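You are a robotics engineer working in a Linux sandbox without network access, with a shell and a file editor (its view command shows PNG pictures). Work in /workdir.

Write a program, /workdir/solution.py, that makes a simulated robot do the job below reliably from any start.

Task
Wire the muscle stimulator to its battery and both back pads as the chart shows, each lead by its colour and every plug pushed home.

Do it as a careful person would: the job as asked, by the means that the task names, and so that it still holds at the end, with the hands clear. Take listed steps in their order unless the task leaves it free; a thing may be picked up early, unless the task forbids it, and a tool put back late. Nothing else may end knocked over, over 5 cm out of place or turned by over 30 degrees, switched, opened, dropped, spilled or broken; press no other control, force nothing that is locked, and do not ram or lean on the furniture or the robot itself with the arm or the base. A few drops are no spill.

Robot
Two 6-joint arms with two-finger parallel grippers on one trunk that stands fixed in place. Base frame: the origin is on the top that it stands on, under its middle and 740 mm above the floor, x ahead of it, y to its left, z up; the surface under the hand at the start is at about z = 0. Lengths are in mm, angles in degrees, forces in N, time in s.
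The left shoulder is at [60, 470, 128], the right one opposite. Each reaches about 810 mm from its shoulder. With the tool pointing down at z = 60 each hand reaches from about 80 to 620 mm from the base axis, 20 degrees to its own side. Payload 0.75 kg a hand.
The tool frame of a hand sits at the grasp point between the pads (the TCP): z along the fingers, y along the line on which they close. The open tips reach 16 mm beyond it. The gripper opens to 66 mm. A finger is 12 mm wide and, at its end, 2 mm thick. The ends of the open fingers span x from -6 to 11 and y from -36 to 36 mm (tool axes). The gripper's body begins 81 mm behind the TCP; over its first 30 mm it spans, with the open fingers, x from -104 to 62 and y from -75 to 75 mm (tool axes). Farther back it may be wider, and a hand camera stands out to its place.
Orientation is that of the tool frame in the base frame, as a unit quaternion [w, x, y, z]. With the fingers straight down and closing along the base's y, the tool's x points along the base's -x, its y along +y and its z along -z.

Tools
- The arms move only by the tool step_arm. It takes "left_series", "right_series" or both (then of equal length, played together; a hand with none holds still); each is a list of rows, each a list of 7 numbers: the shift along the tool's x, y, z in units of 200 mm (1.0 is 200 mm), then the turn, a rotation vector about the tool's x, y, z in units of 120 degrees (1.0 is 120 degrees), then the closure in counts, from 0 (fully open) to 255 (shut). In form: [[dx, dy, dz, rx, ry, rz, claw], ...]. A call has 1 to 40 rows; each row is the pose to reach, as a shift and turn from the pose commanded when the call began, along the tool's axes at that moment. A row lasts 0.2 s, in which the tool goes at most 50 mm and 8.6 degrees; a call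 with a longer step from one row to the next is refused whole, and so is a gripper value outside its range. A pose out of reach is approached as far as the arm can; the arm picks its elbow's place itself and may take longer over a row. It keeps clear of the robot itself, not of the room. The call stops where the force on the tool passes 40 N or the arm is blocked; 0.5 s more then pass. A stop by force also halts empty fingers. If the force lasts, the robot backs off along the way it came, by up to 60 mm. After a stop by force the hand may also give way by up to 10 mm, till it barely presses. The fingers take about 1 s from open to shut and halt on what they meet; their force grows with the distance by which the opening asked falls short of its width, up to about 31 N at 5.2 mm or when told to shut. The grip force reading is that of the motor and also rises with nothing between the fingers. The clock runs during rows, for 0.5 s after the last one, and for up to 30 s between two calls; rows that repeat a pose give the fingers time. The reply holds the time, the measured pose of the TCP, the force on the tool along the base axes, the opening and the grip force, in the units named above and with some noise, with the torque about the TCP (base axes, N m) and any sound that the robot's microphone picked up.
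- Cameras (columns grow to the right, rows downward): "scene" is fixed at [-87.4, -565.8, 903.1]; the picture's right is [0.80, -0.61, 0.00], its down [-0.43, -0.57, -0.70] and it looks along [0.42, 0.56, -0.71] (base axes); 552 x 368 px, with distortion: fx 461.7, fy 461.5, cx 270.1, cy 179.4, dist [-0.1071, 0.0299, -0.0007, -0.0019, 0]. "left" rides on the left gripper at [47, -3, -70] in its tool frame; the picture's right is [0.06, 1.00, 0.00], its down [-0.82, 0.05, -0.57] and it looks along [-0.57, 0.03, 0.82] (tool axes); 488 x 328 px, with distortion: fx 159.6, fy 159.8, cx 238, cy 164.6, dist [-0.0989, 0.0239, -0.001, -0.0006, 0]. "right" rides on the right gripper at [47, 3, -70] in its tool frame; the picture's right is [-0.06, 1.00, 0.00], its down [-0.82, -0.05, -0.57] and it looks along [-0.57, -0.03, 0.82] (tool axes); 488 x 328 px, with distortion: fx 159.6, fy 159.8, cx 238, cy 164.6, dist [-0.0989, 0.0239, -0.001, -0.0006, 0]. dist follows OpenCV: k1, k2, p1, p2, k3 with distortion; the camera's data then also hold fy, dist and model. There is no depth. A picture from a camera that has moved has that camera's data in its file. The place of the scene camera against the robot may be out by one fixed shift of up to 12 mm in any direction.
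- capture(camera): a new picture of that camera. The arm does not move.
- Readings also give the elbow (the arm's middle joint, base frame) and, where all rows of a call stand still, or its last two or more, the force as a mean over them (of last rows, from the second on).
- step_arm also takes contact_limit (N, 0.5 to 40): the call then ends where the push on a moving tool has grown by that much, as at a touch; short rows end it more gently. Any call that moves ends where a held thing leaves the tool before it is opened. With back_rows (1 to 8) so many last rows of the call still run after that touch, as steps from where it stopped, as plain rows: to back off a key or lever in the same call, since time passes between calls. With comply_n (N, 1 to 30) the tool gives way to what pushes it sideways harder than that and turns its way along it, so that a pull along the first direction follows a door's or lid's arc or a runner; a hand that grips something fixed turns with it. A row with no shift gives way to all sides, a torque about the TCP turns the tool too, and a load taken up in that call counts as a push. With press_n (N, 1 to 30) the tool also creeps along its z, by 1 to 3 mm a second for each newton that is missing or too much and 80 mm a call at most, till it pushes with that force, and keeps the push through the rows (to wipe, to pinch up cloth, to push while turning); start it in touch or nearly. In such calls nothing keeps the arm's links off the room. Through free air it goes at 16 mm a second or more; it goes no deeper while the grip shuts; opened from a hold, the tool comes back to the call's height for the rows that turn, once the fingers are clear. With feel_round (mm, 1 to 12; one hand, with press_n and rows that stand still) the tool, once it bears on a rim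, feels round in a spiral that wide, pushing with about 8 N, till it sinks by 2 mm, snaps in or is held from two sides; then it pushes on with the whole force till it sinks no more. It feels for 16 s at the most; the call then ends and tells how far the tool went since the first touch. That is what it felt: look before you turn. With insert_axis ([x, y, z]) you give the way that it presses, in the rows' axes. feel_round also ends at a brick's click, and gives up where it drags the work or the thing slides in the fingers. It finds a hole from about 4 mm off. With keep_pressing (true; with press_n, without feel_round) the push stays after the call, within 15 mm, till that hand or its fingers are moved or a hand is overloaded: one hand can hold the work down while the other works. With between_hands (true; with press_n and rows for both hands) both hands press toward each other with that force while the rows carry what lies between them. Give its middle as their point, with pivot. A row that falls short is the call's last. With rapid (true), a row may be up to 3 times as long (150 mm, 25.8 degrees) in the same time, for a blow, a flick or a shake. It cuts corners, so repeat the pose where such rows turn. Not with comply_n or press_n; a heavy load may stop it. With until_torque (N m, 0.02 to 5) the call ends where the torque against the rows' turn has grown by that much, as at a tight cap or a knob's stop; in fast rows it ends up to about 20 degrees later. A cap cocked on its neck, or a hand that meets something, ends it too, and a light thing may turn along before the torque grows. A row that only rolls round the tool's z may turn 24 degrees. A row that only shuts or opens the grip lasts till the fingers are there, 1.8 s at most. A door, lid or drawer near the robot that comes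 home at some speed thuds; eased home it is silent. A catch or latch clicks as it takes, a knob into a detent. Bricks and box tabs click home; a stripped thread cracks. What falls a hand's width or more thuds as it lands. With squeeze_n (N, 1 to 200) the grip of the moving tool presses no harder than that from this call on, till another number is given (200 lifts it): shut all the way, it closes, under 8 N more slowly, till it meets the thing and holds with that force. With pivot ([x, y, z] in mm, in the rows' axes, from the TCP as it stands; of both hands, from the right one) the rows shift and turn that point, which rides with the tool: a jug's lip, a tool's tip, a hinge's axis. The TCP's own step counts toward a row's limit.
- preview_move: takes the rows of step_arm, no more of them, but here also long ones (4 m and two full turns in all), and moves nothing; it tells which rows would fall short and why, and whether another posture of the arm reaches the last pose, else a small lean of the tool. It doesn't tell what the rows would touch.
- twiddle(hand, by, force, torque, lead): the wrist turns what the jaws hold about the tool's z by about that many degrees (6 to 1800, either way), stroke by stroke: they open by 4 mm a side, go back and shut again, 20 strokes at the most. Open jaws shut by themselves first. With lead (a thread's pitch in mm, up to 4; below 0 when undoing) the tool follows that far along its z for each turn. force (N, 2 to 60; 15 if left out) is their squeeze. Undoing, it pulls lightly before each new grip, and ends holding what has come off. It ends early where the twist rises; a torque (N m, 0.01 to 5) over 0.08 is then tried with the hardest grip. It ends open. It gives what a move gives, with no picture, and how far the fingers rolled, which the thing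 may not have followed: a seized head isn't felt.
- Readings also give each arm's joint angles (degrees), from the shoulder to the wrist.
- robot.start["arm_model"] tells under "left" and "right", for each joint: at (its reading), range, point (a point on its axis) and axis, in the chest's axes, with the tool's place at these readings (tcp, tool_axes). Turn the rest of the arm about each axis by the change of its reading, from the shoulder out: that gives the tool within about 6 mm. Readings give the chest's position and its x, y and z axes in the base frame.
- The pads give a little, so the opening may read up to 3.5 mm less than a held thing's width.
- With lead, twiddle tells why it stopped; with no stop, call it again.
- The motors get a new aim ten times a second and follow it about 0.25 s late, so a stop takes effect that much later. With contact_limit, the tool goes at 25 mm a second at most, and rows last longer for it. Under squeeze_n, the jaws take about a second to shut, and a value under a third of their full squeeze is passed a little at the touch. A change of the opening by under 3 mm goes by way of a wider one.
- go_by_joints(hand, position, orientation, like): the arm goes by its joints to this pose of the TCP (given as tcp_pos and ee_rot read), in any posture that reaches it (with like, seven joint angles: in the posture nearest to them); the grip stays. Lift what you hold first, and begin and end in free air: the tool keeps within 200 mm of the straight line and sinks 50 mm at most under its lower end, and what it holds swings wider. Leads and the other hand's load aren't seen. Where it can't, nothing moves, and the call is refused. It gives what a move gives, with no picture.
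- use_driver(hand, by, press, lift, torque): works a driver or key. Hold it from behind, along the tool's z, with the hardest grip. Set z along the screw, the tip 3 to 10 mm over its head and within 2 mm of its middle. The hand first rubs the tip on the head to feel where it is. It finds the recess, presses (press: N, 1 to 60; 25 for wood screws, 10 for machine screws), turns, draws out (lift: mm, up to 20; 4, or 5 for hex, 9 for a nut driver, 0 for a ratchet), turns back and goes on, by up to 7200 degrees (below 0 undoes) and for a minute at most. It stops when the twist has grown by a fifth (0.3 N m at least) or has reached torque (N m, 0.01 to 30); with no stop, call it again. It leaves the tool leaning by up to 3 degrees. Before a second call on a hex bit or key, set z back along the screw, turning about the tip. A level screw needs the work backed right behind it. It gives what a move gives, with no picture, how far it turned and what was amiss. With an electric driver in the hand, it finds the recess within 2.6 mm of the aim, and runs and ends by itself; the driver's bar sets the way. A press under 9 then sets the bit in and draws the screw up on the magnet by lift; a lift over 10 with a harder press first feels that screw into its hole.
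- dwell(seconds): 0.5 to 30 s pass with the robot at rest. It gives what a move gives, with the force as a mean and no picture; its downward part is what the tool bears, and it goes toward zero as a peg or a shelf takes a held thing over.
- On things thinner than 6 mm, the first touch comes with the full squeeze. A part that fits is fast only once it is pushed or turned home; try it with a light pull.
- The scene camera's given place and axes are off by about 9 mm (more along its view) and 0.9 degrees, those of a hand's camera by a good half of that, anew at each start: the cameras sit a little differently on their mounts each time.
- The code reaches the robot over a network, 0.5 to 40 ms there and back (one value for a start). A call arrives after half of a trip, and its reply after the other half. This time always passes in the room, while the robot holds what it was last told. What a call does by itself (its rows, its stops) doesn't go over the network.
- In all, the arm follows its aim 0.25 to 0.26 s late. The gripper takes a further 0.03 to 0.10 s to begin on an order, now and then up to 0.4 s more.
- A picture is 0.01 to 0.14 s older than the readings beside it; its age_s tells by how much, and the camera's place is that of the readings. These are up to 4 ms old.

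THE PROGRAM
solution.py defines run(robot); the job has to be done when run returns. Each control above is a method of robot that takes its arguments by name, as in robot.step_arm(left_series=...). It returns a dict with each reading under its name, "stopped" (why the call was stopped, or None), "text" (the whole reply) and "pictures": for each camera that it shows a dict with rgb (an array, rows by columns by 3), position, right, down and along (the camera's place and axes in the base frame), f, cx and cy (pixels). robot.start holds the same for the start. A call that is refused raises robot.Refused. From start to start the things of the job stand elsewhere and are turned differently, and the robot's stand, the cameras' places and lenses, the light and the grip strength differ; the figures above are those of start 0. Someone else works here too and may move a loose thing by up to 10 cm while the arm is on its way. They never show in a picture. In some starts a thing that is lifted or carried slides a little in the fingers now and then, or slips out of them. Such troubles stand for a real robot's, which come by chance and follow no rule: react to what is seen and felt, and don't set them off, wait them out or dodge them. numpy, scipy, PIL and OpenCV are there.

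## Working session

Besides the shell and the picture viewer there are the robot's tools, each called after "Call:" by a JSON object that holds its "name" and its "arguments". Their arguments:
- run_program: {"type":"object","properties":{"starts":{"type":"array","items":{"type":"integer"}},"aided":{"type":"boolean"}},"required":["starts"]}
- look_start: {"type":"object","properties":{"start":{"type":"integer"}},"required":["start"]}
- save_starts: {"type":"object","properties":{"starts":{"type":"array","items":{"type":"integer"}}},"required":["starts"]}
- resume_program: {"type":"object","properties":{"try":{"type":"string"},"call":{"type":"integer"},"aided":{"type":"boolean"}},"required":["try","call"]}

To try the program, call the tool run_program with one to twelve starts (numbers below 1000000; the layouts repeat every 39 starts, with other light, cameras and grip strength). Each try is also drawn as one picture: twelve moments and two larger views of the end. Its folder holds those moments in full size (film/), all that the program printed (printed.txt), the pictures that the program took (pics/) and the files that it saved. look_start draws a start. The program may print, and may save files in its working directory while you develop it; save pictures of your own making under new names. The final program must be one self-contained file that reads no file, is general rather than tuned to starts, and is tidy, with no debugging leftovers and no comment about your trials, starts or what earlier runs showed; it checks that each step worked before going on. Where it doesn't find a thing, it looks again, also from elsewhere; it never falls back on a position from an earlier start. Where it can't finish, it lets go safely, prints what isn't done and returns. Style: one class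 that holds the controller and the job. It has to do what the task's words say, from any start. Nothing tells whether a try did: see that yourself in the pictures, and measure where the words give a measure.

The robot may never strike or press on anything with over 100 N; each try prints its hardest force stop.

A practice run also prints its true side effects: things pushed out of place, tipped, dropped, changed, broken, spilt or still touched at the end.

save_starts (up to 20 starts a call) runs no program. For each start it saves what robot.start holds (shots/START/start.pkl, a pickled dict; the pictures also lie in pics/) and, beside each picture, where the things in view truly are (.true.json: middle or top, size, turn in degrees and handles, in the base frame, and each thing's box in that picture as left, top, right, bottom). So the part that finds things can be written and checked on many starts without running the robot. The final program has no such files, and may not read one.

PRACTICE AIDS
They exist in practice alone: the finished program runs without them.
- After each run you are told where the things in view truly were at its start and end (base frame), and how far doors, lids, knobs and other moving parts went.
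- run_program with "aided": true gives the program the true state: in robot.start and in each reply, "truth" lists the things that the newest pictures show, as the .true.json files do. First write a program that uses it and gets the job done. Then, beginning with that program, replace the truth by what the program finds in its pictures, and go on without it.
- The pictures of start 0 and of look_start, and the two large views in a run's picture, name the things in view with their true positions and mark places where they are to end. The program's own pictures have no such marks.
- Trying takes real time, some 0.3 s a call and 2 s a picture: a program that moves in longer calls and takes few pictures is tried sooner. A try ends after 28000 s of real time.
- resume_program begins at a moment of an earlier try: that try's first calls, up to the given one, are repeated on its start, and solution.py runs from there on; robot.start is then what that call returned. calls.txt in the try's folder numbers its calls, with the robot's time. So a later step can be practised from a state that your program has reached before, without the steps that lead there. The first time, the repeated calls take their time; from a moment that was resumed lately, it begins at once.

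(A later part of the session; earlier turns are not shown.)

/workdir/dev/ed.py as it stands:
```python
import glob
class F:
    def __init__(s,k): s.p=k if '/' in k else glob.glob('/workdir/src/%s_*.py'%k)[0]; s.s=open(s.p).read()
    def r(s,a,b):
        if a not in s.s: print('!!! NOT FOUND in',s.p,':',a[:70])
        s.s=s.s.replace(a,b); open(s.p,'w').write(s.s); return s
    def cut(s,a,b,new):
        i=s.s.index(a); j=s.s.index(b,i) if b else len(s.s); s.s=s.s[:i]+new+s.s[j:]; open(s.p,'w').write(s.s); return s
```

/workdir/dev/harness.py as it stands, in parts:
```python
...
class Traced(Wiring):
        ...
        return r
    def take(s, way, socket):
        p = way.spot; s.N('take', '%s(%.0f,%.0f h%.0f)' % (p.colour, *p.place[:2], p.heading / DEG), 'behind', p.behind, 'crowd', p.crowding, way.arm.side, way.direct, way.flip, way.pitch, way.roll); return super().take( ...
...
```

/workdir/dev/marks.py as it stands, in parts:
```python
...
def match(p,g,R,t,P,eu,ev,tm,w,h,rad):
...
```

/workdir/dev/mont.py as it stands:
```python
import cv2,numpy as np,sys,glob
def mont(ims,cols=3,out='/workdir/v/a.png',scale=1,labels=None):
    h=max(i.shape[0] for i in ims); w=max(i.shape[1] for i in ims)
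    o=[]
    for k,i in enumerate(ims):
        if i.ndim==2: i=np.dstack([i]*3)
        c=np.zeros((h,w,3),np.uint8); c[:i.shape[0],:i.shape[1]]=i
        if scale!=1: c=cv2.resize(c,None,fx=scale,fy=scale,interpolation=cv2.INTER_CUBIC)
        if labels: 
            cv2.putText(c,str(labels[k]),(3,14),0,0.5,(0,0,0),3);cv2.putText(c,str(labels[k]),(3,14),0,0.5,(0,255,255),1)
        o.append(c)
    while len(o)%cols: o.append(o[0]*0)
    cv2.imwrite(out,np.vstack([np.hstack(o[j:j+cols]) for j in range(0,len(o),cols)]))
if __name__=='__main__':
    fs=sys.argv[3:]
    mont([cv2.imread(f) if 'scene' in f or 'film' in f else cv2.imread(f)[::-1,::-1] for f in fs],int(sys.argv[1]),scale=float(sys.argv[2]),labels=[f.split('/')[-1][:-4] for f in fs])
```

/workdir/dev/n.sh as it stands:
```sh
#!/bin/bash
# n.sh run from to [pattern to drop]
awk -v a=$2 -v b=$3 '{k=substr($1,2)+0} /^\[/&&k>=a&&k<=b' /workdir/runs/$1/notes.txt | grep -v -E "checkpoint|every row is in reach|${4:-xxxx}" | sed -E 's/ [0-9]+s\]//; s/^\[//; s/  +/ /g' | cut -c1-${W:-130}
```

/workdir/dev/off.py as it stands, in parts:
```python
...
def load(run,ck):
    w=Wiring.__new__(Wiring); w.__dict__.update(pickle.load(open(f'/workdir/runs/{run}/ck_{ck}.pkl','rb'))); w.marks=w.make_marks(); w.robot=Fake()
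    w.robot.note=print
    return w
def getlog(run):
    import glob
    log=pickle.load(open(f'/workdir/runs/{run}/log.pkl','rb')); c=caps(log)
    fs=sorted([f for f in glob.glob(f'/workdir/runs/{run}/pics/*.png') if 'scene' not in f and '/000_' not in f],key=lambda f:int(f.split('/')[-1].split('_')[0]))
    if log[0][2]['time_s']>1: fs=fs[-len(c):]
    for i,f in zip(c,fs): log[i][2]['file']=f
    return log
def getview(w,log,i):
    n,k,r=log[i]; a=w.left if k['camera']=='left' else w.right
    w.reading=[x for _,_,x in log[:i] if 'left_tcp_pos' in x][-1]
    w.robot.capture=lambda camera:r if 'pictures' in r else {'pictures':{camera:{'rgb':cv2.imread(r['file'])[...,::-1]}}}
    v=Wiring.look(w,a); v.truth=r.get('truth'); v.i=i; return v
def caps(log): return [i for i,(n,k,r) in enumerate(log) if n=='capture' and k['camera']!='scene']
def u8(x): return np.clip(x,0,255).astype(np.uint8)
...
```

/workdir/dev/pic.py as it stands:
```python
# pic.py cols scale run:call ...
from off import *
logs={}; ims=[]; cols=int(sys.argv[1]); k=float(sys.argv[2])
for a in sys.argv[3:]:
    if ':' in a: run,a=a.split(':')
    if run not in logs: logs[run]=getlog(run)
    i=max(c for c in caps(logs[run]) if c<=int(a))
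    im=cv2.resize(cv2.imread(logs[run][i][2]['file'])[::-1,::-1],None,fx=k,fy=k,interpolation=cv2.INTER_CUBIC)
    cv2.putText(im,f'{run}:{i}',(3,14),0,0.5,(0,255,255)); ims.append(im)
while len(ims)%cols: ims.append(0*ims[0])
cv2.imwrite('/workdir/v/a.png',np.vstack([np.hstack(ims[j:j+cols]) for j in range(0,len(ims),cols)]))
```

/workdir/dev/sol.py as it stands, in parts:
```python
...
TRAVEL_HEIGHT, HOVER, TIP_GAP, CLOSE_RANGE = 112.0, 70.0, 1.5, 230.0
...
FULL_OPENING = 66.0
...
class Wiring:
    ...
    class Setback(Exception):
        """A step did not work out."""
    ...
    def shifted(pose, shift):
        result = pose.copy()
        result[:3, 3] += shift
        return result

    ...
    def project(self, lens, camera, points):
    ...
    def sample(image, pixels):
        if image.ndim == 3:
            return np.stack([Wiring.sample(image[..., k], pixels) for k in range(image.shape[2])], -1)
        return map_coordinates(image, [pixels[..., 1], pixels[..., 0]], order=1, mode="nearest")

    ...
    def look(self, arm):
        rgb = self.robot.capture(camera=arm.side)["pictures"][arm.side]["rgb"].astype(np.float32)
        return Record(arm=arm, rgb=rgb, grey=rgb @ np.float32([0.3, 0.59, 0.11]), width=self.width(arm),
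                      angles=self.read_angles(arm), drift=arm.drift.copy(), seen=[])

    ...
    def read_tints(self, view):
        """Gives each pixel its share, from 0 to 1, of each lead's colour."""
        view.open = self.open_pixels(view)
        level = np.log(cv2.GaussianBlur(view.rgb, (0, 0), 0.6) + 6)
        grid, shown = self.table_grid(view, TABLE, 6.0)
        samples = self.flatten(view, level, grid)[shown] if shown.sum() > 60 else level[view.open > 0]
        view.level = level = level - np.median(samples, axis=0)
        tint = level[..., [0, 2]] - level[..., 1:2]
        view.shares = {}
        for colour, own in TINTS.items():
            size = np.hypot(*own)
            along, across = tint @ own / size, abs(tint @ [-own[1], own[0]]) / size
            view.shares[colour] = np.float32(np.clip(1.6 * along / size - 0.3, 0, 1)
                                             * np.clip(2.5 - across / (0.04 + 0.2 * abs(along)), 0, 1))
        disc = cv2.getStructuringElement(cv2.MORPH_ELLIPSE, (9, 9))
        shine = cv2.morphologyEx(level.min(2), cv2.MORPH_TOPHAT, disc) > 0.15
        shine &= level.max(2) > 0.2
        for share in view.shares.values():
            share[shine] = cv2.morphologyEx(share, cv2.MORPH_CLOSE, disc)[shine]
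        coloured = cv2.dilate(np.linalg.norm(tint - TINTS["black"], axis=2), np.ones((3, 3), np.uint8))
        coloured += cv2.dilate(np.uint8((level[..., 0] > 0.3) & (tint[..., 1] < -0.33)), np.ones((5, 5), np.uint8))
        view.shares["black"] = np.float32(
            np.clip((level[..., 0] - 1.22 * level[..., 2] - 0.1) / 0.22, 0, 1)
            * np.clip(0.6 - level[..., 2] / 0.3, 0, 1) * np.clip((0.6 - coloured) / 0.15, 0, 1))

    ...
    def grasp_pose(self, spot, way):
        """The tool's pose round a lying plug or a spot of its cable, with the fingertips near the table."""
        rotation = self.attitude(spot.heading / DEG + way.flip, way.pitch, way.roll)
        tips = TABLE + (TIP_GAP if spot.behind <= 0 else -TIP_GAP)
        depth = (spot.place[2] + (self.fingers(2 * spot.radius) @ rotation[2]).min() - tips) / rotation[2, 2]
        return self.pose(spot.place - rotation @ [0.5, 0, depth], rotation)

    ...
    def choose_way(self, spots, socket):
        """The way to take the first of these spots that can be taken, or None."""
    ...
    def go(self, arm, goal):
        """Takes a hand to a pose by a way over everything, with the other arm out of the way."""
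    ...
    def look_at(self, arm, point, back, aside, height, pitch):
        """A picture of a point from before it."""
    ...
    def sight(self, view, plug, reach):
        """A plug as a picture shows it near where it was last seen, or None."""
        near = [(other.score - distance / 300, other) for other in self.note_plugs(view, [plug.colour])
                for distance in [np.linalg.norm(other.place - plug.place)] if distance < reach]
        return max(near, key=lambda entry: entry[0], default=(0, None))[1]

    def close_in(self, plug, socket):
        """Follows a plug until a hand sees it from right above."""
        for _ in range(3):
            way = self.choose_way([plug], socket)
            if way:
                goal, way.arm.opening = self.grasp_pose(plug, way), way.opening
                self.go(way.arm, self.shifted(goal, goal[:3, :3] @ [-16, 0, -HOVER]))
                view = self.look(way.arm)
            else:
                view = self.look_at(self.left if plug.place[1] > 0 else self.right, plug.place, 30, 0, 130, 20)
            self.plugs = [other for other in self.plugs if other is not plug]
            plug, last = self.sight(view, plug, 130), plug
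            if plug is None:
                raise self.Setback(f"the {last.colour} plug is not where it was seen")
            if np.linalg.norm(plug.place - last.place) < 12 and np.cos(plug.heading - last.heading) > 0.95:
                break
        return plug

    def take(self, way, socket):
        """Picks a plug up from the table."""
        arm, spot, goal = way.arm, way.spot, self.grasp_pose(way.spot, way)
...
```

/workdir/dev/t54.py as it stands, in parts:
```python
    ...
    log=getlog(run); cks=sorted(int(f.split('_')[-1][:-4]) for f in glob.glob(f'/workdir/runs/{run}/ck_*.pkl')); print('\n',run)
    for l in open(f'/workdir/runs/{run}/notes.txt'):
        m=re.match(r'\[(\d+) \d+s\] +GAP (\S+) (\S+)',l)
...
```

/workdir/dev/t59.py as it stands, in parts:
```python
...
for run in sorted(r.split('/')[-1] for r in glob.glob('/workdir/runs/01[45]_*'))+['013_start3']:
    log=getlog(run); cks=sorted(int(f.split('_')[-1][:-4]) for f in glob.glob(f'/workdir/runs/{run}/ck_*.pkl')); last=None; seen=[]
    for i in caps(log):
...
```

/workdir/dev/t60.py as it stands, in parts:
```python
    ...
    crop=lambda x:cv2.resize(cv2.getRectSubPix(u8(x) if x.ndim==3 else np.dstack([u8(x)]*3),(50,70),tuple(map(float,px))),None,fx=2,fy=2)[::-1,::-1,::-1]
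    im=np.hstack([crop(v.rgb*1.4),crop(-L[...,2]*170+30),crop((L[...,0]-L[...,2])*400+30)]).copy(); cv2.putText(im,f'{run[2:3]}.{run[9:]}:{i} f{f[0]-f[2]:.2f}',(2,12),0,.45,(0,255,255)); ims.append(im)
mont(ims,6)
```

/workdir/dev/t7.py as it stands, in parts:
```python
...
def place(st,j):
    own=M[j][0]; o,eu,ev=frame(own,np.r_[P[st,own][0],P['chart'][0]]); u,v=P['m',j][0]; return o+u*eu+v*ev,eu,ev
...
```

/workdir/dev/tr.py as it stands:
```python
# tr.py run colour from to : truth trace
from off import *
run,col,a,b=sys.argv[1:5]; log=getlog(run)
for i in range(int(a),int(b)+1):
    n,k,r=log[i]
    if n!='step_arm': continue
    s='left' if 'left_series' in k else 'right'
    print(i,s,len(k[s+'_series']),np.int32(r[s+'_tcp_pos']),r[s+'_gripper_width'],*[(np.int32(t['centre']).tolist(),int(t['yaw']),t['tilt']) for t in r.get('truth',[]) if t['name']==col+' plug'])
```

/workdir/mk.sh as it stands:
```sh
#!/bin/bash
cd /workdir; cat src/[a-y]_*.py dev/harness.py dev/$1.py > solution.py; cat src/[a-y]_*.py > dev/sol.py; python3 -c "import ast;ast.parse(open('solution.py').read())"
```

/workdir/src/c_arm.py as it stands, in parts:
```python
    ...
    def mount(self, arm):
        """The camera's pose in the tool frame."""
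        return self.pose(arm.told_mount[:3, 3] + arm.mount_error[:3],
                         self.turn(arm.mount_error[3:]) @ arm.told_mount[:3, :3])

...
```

View /workdir/v/a.png

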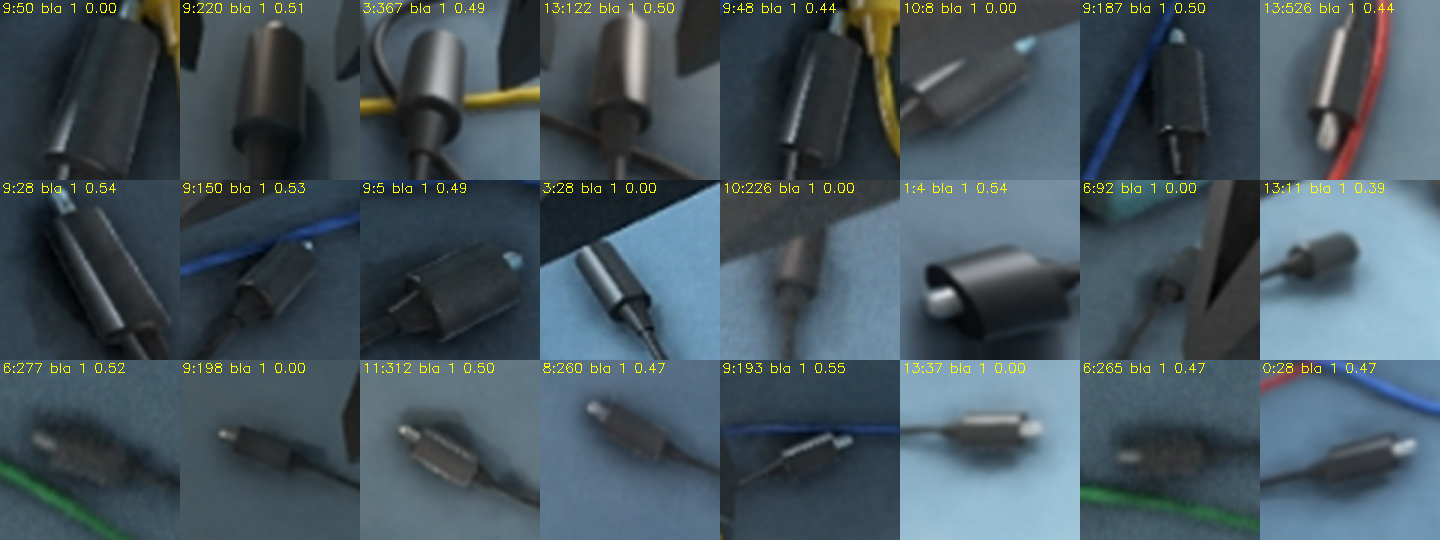

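```bash
cd /workdir/dev; cat > e1.py <<'E'
from ed import F
F('e').r('''        view.shares["black"] = np.float32(
            np.clip((level[..., 0] - 1.22 * level[..., 2] - 0.1) / 0.22, 0, 1)
''','''        # Unlike a shadow on the blue table, a black lead is as free of blue as the fingers are.
        red, _, blue = np.median(level[view.open == 0], axis=0)
        neutral = (level[..., 0] - 1.1 * level[..., 2]) / np.clip(red - blue, 0.18, 0.36)
        view.shares["black"] = np.float32(
            np.clip((neutral - 0.35) / 0.53, 0, 1)
''')
F('f').cut("    def close_in","    def take",'''    def close_in(self, plug, socket):
        """Follows a plug until a hand sees it from right above, or failing that from near by."""
        for _ in range(3):
            last, way = plug, self.choose_way([plug], socket)
            arm = way.arm if way else self.left if last.place[1] > 0 else self.right
            self.plugs, plug = [other for other in self.plugs if other is not last], None
            if way:
                goal, arm.opening = self.grasp_pose(last, way), way.opening
                self.go(arm, self.shifted(goal, goal[:3, :3] @ [-16, 0, -HOVER]))
                plug = self.sight(self.look(arm), last, 130)
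            if plug is None:
                arm.opening = FULL_OPENING
                plug = self.sight(self.look_at(arm, last.place, 0, 0, 125, 10), last, 130)
            if plug is None:
                raise self.Setback(f"the {last.colour} plug is not where it was seen")
            if np.linalg.norm(plug.place - last.place) < 12 and np.cos(plug.heading - last.heading) > 0.95:
                break
        return plug

''')
E
python3 e1.py; cd ..; ./mk.sh x3; cd dev; for r in 7 10 9 13 11; do echo $r; W=100 ./n.sh 015_start$r 0 999 "  f |settle|follow|grip |refresh|saw|NEXT|GAP|push|PUSH|heard|scan|not where" | grep -B4 -A2 SETB | grep -v -E "^--" | sed -E 's/closed ([0-9.]+) .*/w\1/; s/SETBACK another.*/SNAG/' | tr '\n' '|' | sed 's/|\([0-9]* take\)/\n\1/g'; echo; done
```

```text
7
163 take red(264,-291 h-80) behind 0 crowd 0.0 right True 0 15 0|168 w14.1|170 snags 2.49|172 snags 2.39|178 SNAG
182 take red(260,-261 h-81) behind 31 crowd 0.0 right False 0 0 0|187 w1.5
199 take red(327,-254 h-4) behind 0 crowd 0.05 right True 0 15 0|205 w14.0|207 snags 7.71|209 snags 9.34|215 SNAG
217 take red(323,-255 h4) behind 0 crowd 0.0 right True 0 15 0|223 w14.2|225 snags 8.11|227 snags 9.21|233 SNAG
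235 take red(279,-258 h5) behind 46 crowd 0.0 right False 0 0 0|241 w1.1
255 take red(277,-265 h-1) behind 0 crowd 0.0 right True 0 15 0|260 w14.2|262 snags 7.45|264 snags 6.91|270 SNAG
276 take green(200,296 h92) behind 0 crowd 0.0 left True 0 15 0|282 w14.0|
10
177 take green(202,435 h92) behind 0 crowd 0.05 left True 0 15 8|184 w14.2|186 snags 9.01|188 snags 14.0|194 SNAG
210 take green(205,405 h92) behind 31 crowd 0.0 left False 0 0 8|216 w1.7|218 snags 1.93|220 snags 11.34|226 SNAG
236 take green(207,436 h85) behind 0 crowd 0.0 left True 0 15 8|242 w14.2|244 snags 3.82|246 snags 13.96|252 SNAG
268 take green(199,391 h82) behind 46 crowd 0.0 left False 0 0 8|274 w1.3
439 take green(274,54 h-73) behind 0 crowd 0.0 right True 0 15 25|444 w13.9|446 snags 3.06|448 snags 3.86|454 SNAG
456 take green(261,82 h-68) behind 31 crowd 0.0 left False 0 0 0|466 w1.7|
9
257 take green(155,297 h96) behind 0 crowd 0.0 left True 0 15 0|262 w14.0|264 snags 3.82|266 snags 2.89|272 SNAG
276 take green(159,267 h97) behind 31 crowd 0.0 left False 0 0 0|281 w1.4
409 take yellow(409,270 h74) behind 0 crowd 0.75 left True 0 15 -25|414 w14.0|416 snags 4.85|418 snags 5.88|424 SNAG
426 take yellow(366,194 h27) behind 66 crowd 0.1 left False 0 20 0|432 w0.7|
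13
204 take green(264,458 h87) behind 0 crowd 0.0 left True 0 15 0|209 w14.1|211 snags 3.19|213 snags 2.96|219 SNAG
223 take green(260,427 h88) behind 31 crowd 0.0 left False 0 0 0|229 w2.1|
11
413 take red(251,-57 h84) behind 0 crowd 1.04 left True 0 8 -25|423 w0.0|425 snags 2.06|427 snags 2.73|427 SETBACK the red plug is not in the fingers
433 take yellow(355,303 h110) behind 31 crowd 0.0 left False 0 0 0|439 w1.2|
```

```bash
cd /workdir/dev; cat > t62.py <<'E'
# snag pictures
from off import *
import glob,re
ims=[]
for run in sys.argv[1:]:
    log=getlog(run); cks=sorted(int(f.split('_')[-1][:-4]) for f in glob.glob(f'/workdir/runs/{run}/ck_*.pkl')); L=open(f'/workdir/runs/{run}/notes.txt').read().split('\n'); S=[]
    for l in L:
        m=re.match(r'\[(\d+) \d+s\] +snags',l)
        if m: S.append(int(m[1]))
        if 'SETBACK another' in l:
            row=[]
            for i in S[-2:]:
                w=load(run,max(c for c in cks if c<i)); v=getview(w,log,i); c=w.project(v.arm.lens,w.mount(v.arm),[4,0,8])
                row.append(cv2.resize(cv2.getRectSubPix(u8(v.rgb*1.2),(70,110),tuple(map(float,c)))[::-1,::-1,::-1],None,fx=2.5,fy=2.5,interpolation=cv2.INTER_CUBIC))
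            im=np.hstack(row).copy(); cv2.putText(im,f'{run[9:]}:{i}',(2,12),0,.5,(0,255,255)); ims.append(im)
mont(ims,5)
E
python3 t62.py 015_start{7,10,9,13,1}
```

```text
(no output)
```

View /workdir/v/a.png

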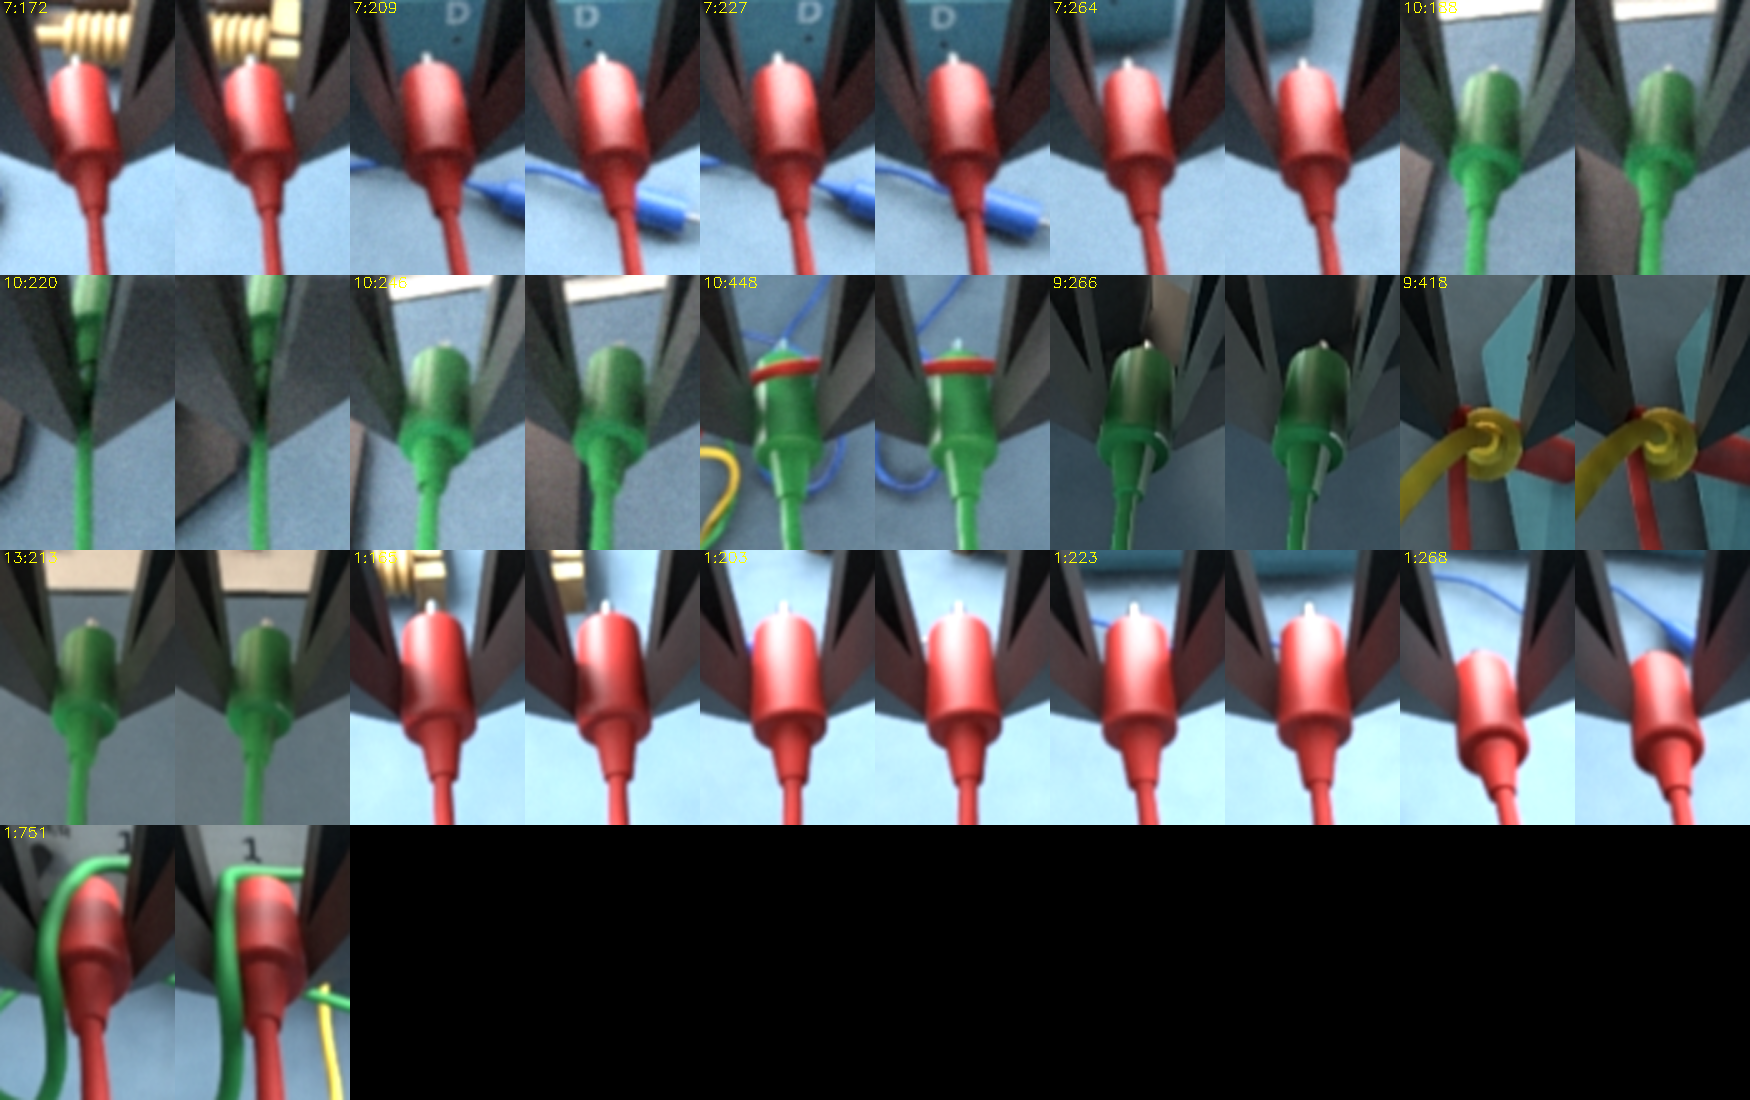

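```bash
cd /workdir/dev; cat > t63.py <<'E'
# gather all lift views
from off import *
import glob,re
out=[]
for run in sorted(r.split('/')[-1] for r in glob.glob('/workdir/runs/01[3-9]_*')+glob.glob('/workdir/runs/02*')):
    log=getlog(run); cks=sorted(int(f.split('_')[-1][:-4]) for f in glob.glob(f'/workdir/runs/{run}/ck_*.pkl')); C=caps(log); col=None
    for l in open(f'/workdir/runs/{run}/notes.txt'):
        m=re.match(r'\[(\d+) \d+s\] +take (\w+)',l)
        if m: col=m[2]; b=re.search(r'behind (-?\d+)',l); b=int(b[1]) if b else 0
        m=re.match(r'\[(\d+) \d+s\] +closed',l)
        if m and col:
            i=min([c for c in C if c>int(m[1])] or [0])
            if i:
                w=load(run,max(c for c in cks if c<i)); vs=[]
                for j in [i]+([i+2] if i+2 in C and np.linalg.norm(np.subtract(log[i+1][2][log[i][1]['camera']+'_tcp_pos'],log[i-1][2].get(log[i][1]['camera']+'_tcp_pos',0)))<30 else []):
                    v=getview(w,log,j); w.read_tints(v); x,y=np.mgrid[-14:24:0.6,-14:14:0.6]; px=w.project(v.arm.lens,w.mount(v.arm),np.dstack([x,y,8+0*x]))
                    disc=cv2.getStructuringElement(cv2.MORPH_ELLIPSE,(5,5))
                    vs.append(dict(rgb=w.sample(v.rgb,px),level=w.sample(v.level,px),open=w.sample(v.open,px),S={c:w.sample(cv2.morphologyEx(s*v.open,cv2.MORPH_OPEN,disc),px)>.5 for c,s in v.shares.items()},width=v.width))
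                out.append((run,i,col,b,vs))
            col=None
pickle.dump(out,open('lifts.pkl','wb')); print(len(out))
E
python3 t63.py; cat > t64.py <<'E'
from off import *
D=pickle.load(open('lifts.pkl','rb')); ims=[]; paint=dict(red=(0,0,255),green=(0,255,0),blue=(255,80,0),yellow=(0,255,255),black=(255,255,255))
for run,i,col,b,vs in D:
    M=[np.any([s for c,s in v['S'].items() if c!=col],0) for v in vs]; sc=np.all(M,0).mean()
    if sc>0.01:
        v=vs[0]; a=u8(v['rgb']*1.3)[...,::-1]; m=0*a
        for c,s in v['S'].items():
            if c!=col: m[s&np.all(M,0)]=paint[c]
        im=cv2.resize(np.hstack([a,m]),None,fx=2.2,fy=2.2,interpolation=cv2.INTER_CUBIC); cv2.putText(im,f'{run[2]}.{run[9:]}:{i} {len(vs)} {100*sc:.1f}',(2,12),0,.45,(0,255,255)); ims.append(im)
mont(ims,8)
E
python3 t64.py
```

```text
253
```

View /workdir/v/a.png

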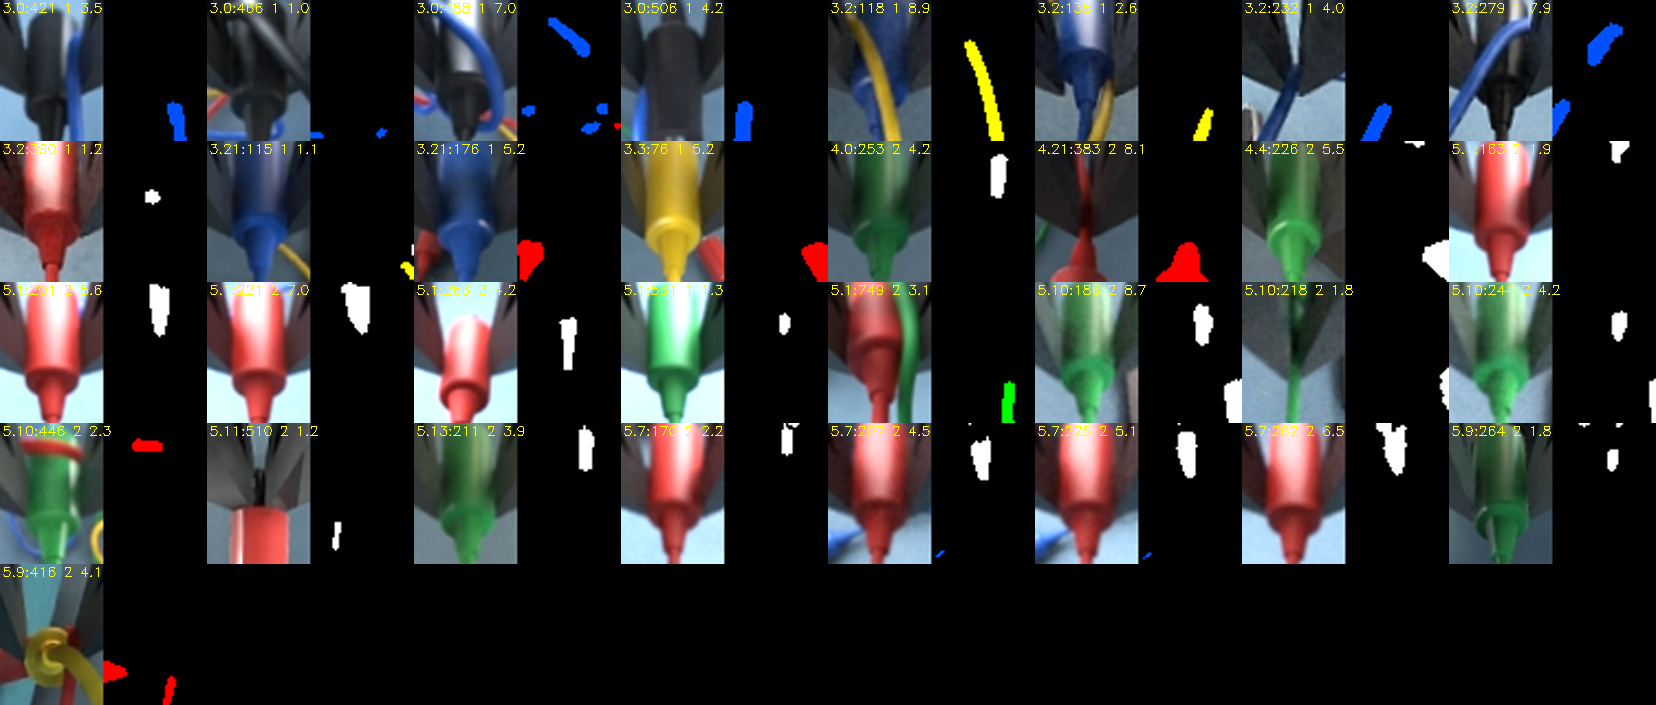

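```bash
cd /workdir/dev; cat > e1.py <<'E'
from ed import F
F('e').r('''        disc = cv2.getStructuringElement(cv2.MORPH_ELLIPSE, (5, 5))
        return np.any([self.sample(cv2.morphologyEx(share * view.open, cv2.MORPH_OPEN, disc), pixels) > 0.5
                       for colour, share in view.shares.items() if colour != view.arm.held.colour], axis=0)
''','''        dark_lines = cv2.morphologyEx(view.level.max(2), cv2.MORPH_BLACKHAT, self.disc(15)) > 0.3
        shares = {**view.shares, "black": view.shares["black"] * dark_lines}
        return np.any([self.sample(cv2.morphologyEx(share * view.open, cv2.MORPH_OPEN, self.disc(5)), pixels) > 0.5
                       for colour, share in shares.items() if colour != view.arm.held.colour], axis=0)
''').r('''    def open_pixels(self, view):''','''    @staticmethod
    def disc(size):
        return cv2.getStructuringElement(cv2.MORPH_ELLIPSE, (size, size))

    def open_pixels(self, view):''').r('''        disc = cv2.getStructuringElement(cv2.MORPH_ELLIPSE, (9, 9))
''','').r("cv2.MORPH_TOPHAT, disc)","cv2.MORPH_TOPHAT, self.disc(9))").r("cv2.MORPH_CLOSE, disc)","cv2.MORPH_CLOSE, self.disc(9))").r("disc = cv2.getStructuringElement(cv2.MORPH_ELLIPSE, (2 * int(4.5 * scale + 0.5) + 1,) * 2)","disc = self.disc(2 * int(4.5 * scale + 0.5) + 1)")
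F('/workdir/dev/t63.py').r("                    disc=","                    v.shares['black']=v.shares['black']*(cv2.morphologyEx(v.level.max(2), cv2.MORPH_BLACKHAT, w.disc(15)) > 0.3); disc=")
E
python3 e1.py; cd ..; ./mk.sh x3; cd dev; python3 t63.py; python3 t64.py; W=130 ./n.sh 015_start1 140 760 "  f |settle|follow|grip |saw|heard|snags|closed|GAP" | sed -E 's/ \[0. 0. 0.\]//' | cut -c1-110
```

```text
253
148 PUSHED POWER True True top 3.26
152 refresh stimulator True [ 1.88 -0.36 0.01] 3
152 == NEXT 1 ['red(260,139 h87 s0.96 c0.0)', 'red(238,-383 h-92 s0.85 c0.0)']
156 take red(238,-383 h-92) behind 0 crowd 0.0 right True 0 15 0
171 SETBACK another lead was caught in the fingers
171 == NEXT 1 ['red(260,139 h87 s0.96 c0.0)', 'red(238,-384 h-91 s0.90 c0.0)']
175 take red(238,-353 h-91) behind 31 crowd 0.0 right False 0 0 0
184 lay right [ 253. -354.12]
190 == NEXT 1 ['red(260,139 h87 s0.96 c0.0)', 'red(257,-339 h-48 s0.95 c0.0)']
194 take red(257,-337 h-48) behind 0 crowd 0.0 right True 0 15 0
209 SETBACK another lead was caught in the fingers
209 == NEXT 1 ['red(260,139 h87 s0.96 c0.0)', 'red(260,-345 h1 s0.80 c0.0)']
213 take red(260,-347 h1) behind 0 crowd 0.0 right True 0 15 0
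229 SETBACK another lead was caught in the fingers
229 == NEXT 1 ['red(260,139 h87 s0.96 c0.0)', 'red(261,-351 h4 s0.86 c0.0)']
233 take red(215,-355 h7) behind 46 crowd 0.0 right False 0 0 0
243 lay right [ 205. -357.72]
249 == NEXT 1 ['red(260,139 h87 s0.96 c0.0)', 'red(207,-367 h16 s0.82 c0.0)']
253 take red(207,-366 h12) behind 0 crowd 0.0 right True 0 15 0
274 SETBACK another lead was caught in the fingers
274 == NEXT 3 ['green(168,202 h91 s0.66 c0.0)', 'green(185,-308 h-88 s0.84 c0.0)']
280 take green(165,211 h92) behind 0 crowd 0.0 left False 0 15 0
289 lay left [187. -52.98]
296 == NEXT 3 ['green(190,-50 h-51 s0.94 c0.0)', 'green(185,-308 h-88 s0.84 c0.0)']
299 take green(190,-48 h-51) behind 0 crowd 0.0 right True 0 15 0
313 refresh stimulator True [-0.13 -0.1 -0.33] 2
329 push 3 right 0 slack 10.68
341 PUSHED 3 True True top 3.27
345 refresh stimulator True [-1.77 0.14 1.85] 3
345 == NEXT C ['blue(354,-382 h-87 s0.92 c0.0)']
352 take blue(330,-386 h-122) behind 0 crowd 0.0 right True 0 15 0
367 refresh right pad False 0
369 refresh right pad True [-0.66 -0.27 -0.11] 2
381 push C right 0 slack 7.97
400 PUSHED C True True top 8.82
404 refresh right pad True [-0.17 -0.06 -4.47] 2
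404 == NEXT A ['yellow(355,245 h92 s0.92 c0.0)']
411 take yellow(351,265 h122) behind 0 crowd 0.0 left True 0 15 0
424 refresh left pad True [ 0.18 0.29 -0.42] 2
432 push A left 0 slack 4.7
443 PUSHED A True True top 3.39
447 refresh left pad True [ 1.37 -0.59 -0.06] 2
447 == NEXT OUT ['black(290,210 h92 s0.85 c0.1)']
451 take black(307,218 h79) behind 0 crowd 0.0 left True 0 15 0
460 refresh battery False 0
462 refresh battery True [ 0.58 -0.38 -0.79] 4
470 push OUT left 0 slack 7.83
482 PUSHED OUT True True top 2.98
486 refresh battery True [-0.03 -0.6 0.57] 3
486 == NEXT B ['red(260,139 h87 s0.96 c0.0)', 'red(219,-377 h4 s0.83 c0.0)']
488 SETBACK the red plug is not where it was seen
489 == NEXT B ['red(219,-377 h4 s0.83 c0.0)']
489 scan red
497 take red(232,12 h83) behind 0 crowd 0.0 left True 0 15 0
508 refresh left pad False 0
510 refresh left pad True [-0.12 -1.03 0.53] 2
521 push B left 0 slack 4.06
534 PUSHED B True True top 3.3
538 refresh left pad False 1
540 refresh left pad True [-3.02 0.56 0.5 ] 2
540 == NEXT D ['green(180,-313 h-85 s0.89 c0.0)']
549 take green(178,-315 h-66) behind 0 crowd 0.0 right True 0 15 0
563 refresh right pad False 0
565 refresh right pad True [-1.26 0.61 -0.22] 2
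577 push D right 0 slack 4.85
594 PUSHED D True True top 7.92
598 refresh right pad True [-0.33 1.12 1.05] 2
598 == NEXT 1 ['red(219,-377 h4 s0.83 c0.0)']
604 SETBACK the red plug is not where it was seen
605 == NEXT 1 ['red(244,-216 h-99 s0.90 c0.0)']
608 take red(244,-213 h-98) behind 0 crowd 1.0 right True 0 15 0
623 refresh stimulator False 0
625 refresh stimulator False 0
627 refresh stimulator False 0
629 refresh stimulator True [-13.18 24.31 0.78] 2
644 push 1 right 0 slack 27.33
662 PUSHED 1 False False top 5.39
664 back out True
669 refresh stimulator False 0
671 refresh stimulator False 0
673 refresh stimulator False 0
675 refresh stimulator True [-2.59 4.3 0.62] 2
685 push 1 right 0 slack 16.35
699 PUSHED 1 False False top 5.42
701 back out True
711 push 1 right 0 slack 12.38 [-0. 0. -2.]
725 PUSHED 1 False False top 5.77
727 back out True
727 SETBACK the red plug sits askew in the fingers
730 lay right [325. -31.06]
736 == NEXT 1 ['red(332,-25 h4 s0.82 c1.1)']
738 take red(332,-24 h5) behind 0 crowd 1.34 right True 0 15 0
757 SETBACK another lead was caught in the fingers
757 Traceback (most recent call last):
```

View /workdir/v/a.png

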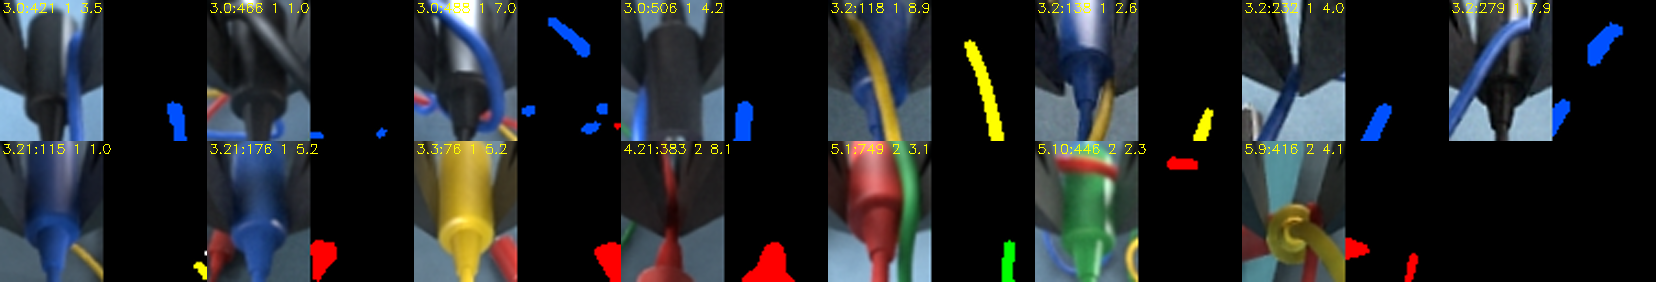

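```bash
cd /workdir/dev; W=130 ./n.sh 015_start1 605 630 "settle"; python3 pic.py 3 1.2 015_start1:608 610 615 623 625 629; python3 tr.py 015_start1 green 612 629
```

```text
605 == NEXT 1 ['red(244,-216 h-99 s0.90 c0.0)']
608 saw red(244,-213 h-98 s0.90 c1.0)
608 take red(244,-213 h-98) behind 0 crowd 1.0 right True 0 15 0
612 saw red(243,-212 h261 s0.91 c1.0)
617 closed 14.2 32.8 [ 239.19 -212.78 24.52] [-2.4, -0.1, 14.4]
619 snags 5.05
621 snags 4.06
621 grip [ -3.33 -13.77] [-0.54 -0.98 -2.5 ] 0.33 14.2
623 refresh stimulator False [0. 0. 0.] 0
625 refresh stimulator False [0. 0. 0.] 0
627 refresh stimulator False [0. 0. 0.] 0
629 refresh stimulator True [-13.18 24.31 0.78] 2
613 right 3 [ 239 -216   28] 26.0 ([414, -161, 40], -87, 90) ([422, -378, 40], -90, 90)
614 right 2 [ 237 -214   28] 26.0 ([414, -161, 40], -87, 90) ([422, -378, 40], -90, 90)
615 right 2 [ 238 -213   28] 26.0 ([414, -161, 40], -87, 90) ([422, -378, 40], -90, 90)
616 right 3 [ 237 -217   20] 26.0 ([414, -161, 40], -87, 90) ([422, -378, 40], -90, 90)
617 right 2 [ 234 -217   23] 14.2 ([414, -161, 40], -87, 90) ([422, -378, 40], -90, 90)
618 right 7 [ 241 -193  110] 14.2 ([414, -161, 40], -87, 90) ([423, -378, 40], -92, 90)
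620 right 3 [ 219 -186  109] 14.2 ([414, -161, 40], -87, 90) ([422, -378, 40], -91, 90)
622 right 16 [356 -95 108] 14.2 ([414, -161, 40], -87, 90) ([422, -375, 40], -96, 89)
624 right 6 [ 304 -100  124] 14.2 ([414, -161, 40], -87, 90) ([416, -369, 40], -99, 89)
626 right 6 [272 -27 144] 14.2 ([376, -130, 41], -111, 86) ([384, -302, 41], -131, 88)
628 right 7 [ 224 -127  160] 14.2 ([376, -132, 41], -106, 86) ([383, -303, 40], -128, 90)
```

View /workdir/v/a.png

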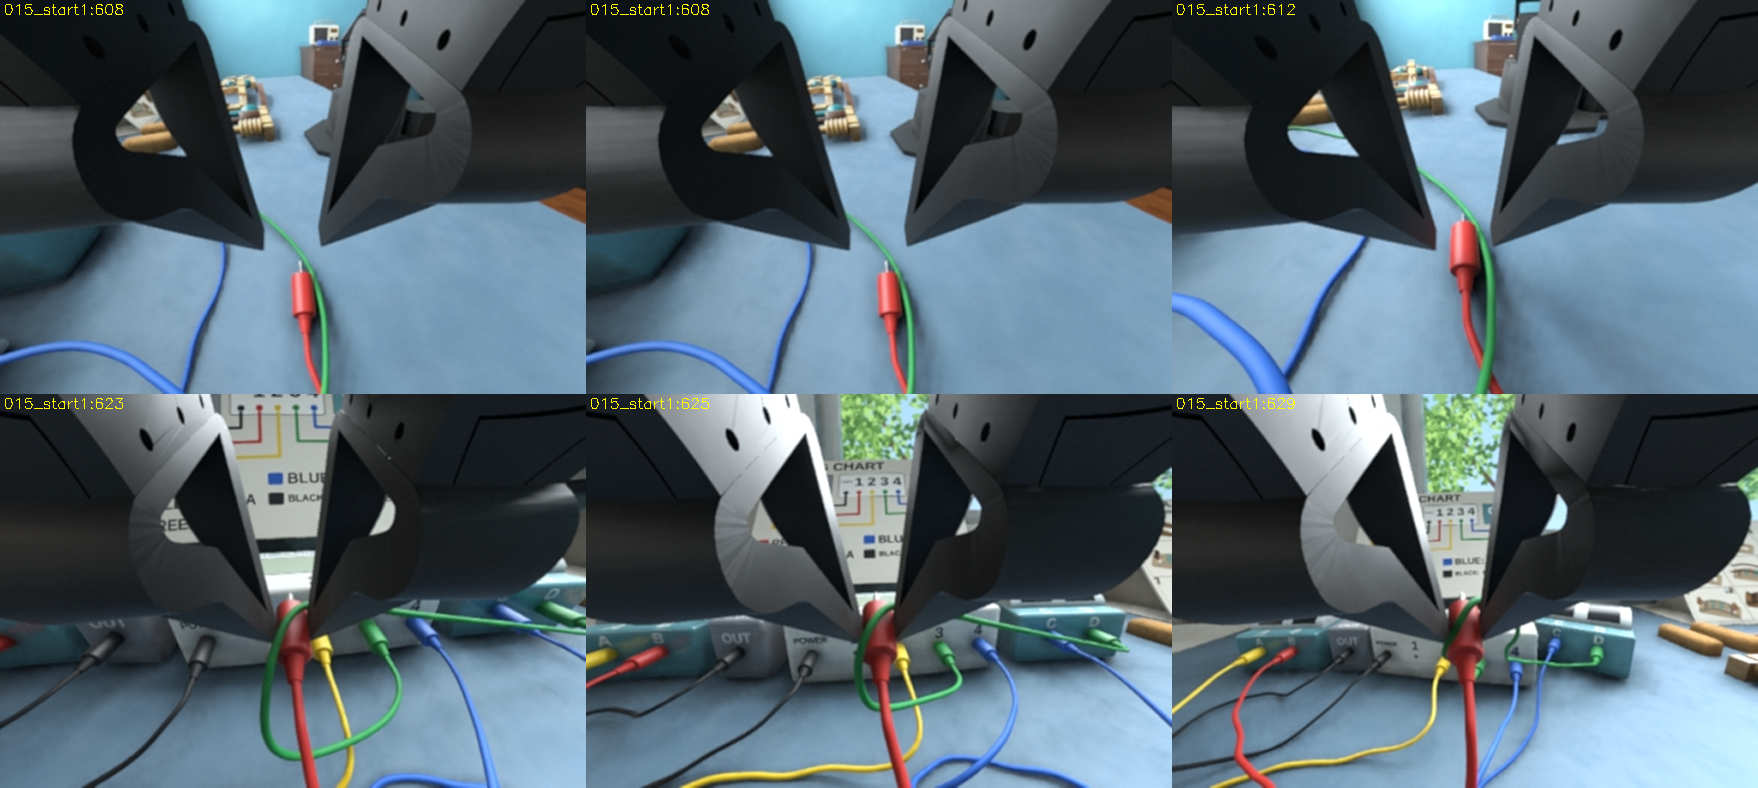

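```bash
cd /workdir/dev; cat > t65.py <<'E'
from off import *
D=pickle.load(open('lifts.pkl','rb')); ims=[]; paint=dict(red=(0,0,255),green=(0,255,0),blue=(255,80,0),yellow=(0,255,255),black=(255,255,255))
for run,i,col,b,vs in D:
    M=[np.any([s for c,s in v['S'].items() if c!=col],0) for v in vs]
    if len(vs)==2 and M[0].mean()>0.005:
        row=[]
        for v in vs:
            a=u8(v['rgb']*1.3)[...,::-1]; m=0*a
            for c,s in v['S'].items():
                if c!=col: m[s]=paint[c]
            row+=[a,m]
        im=cv2.resize(np.hstack(row),None,fx=1.8,fy=1.8,interpolation=cv2.INTER_CUBIC); cv2.putText(im,f'{run[2]}.{run[9:]}:{i} {col}',(2,12),0,.45,(0,255,255)); ims.append(im)
mont(ims,5)
E
python3 t65.py
```

```text
(no output)
```

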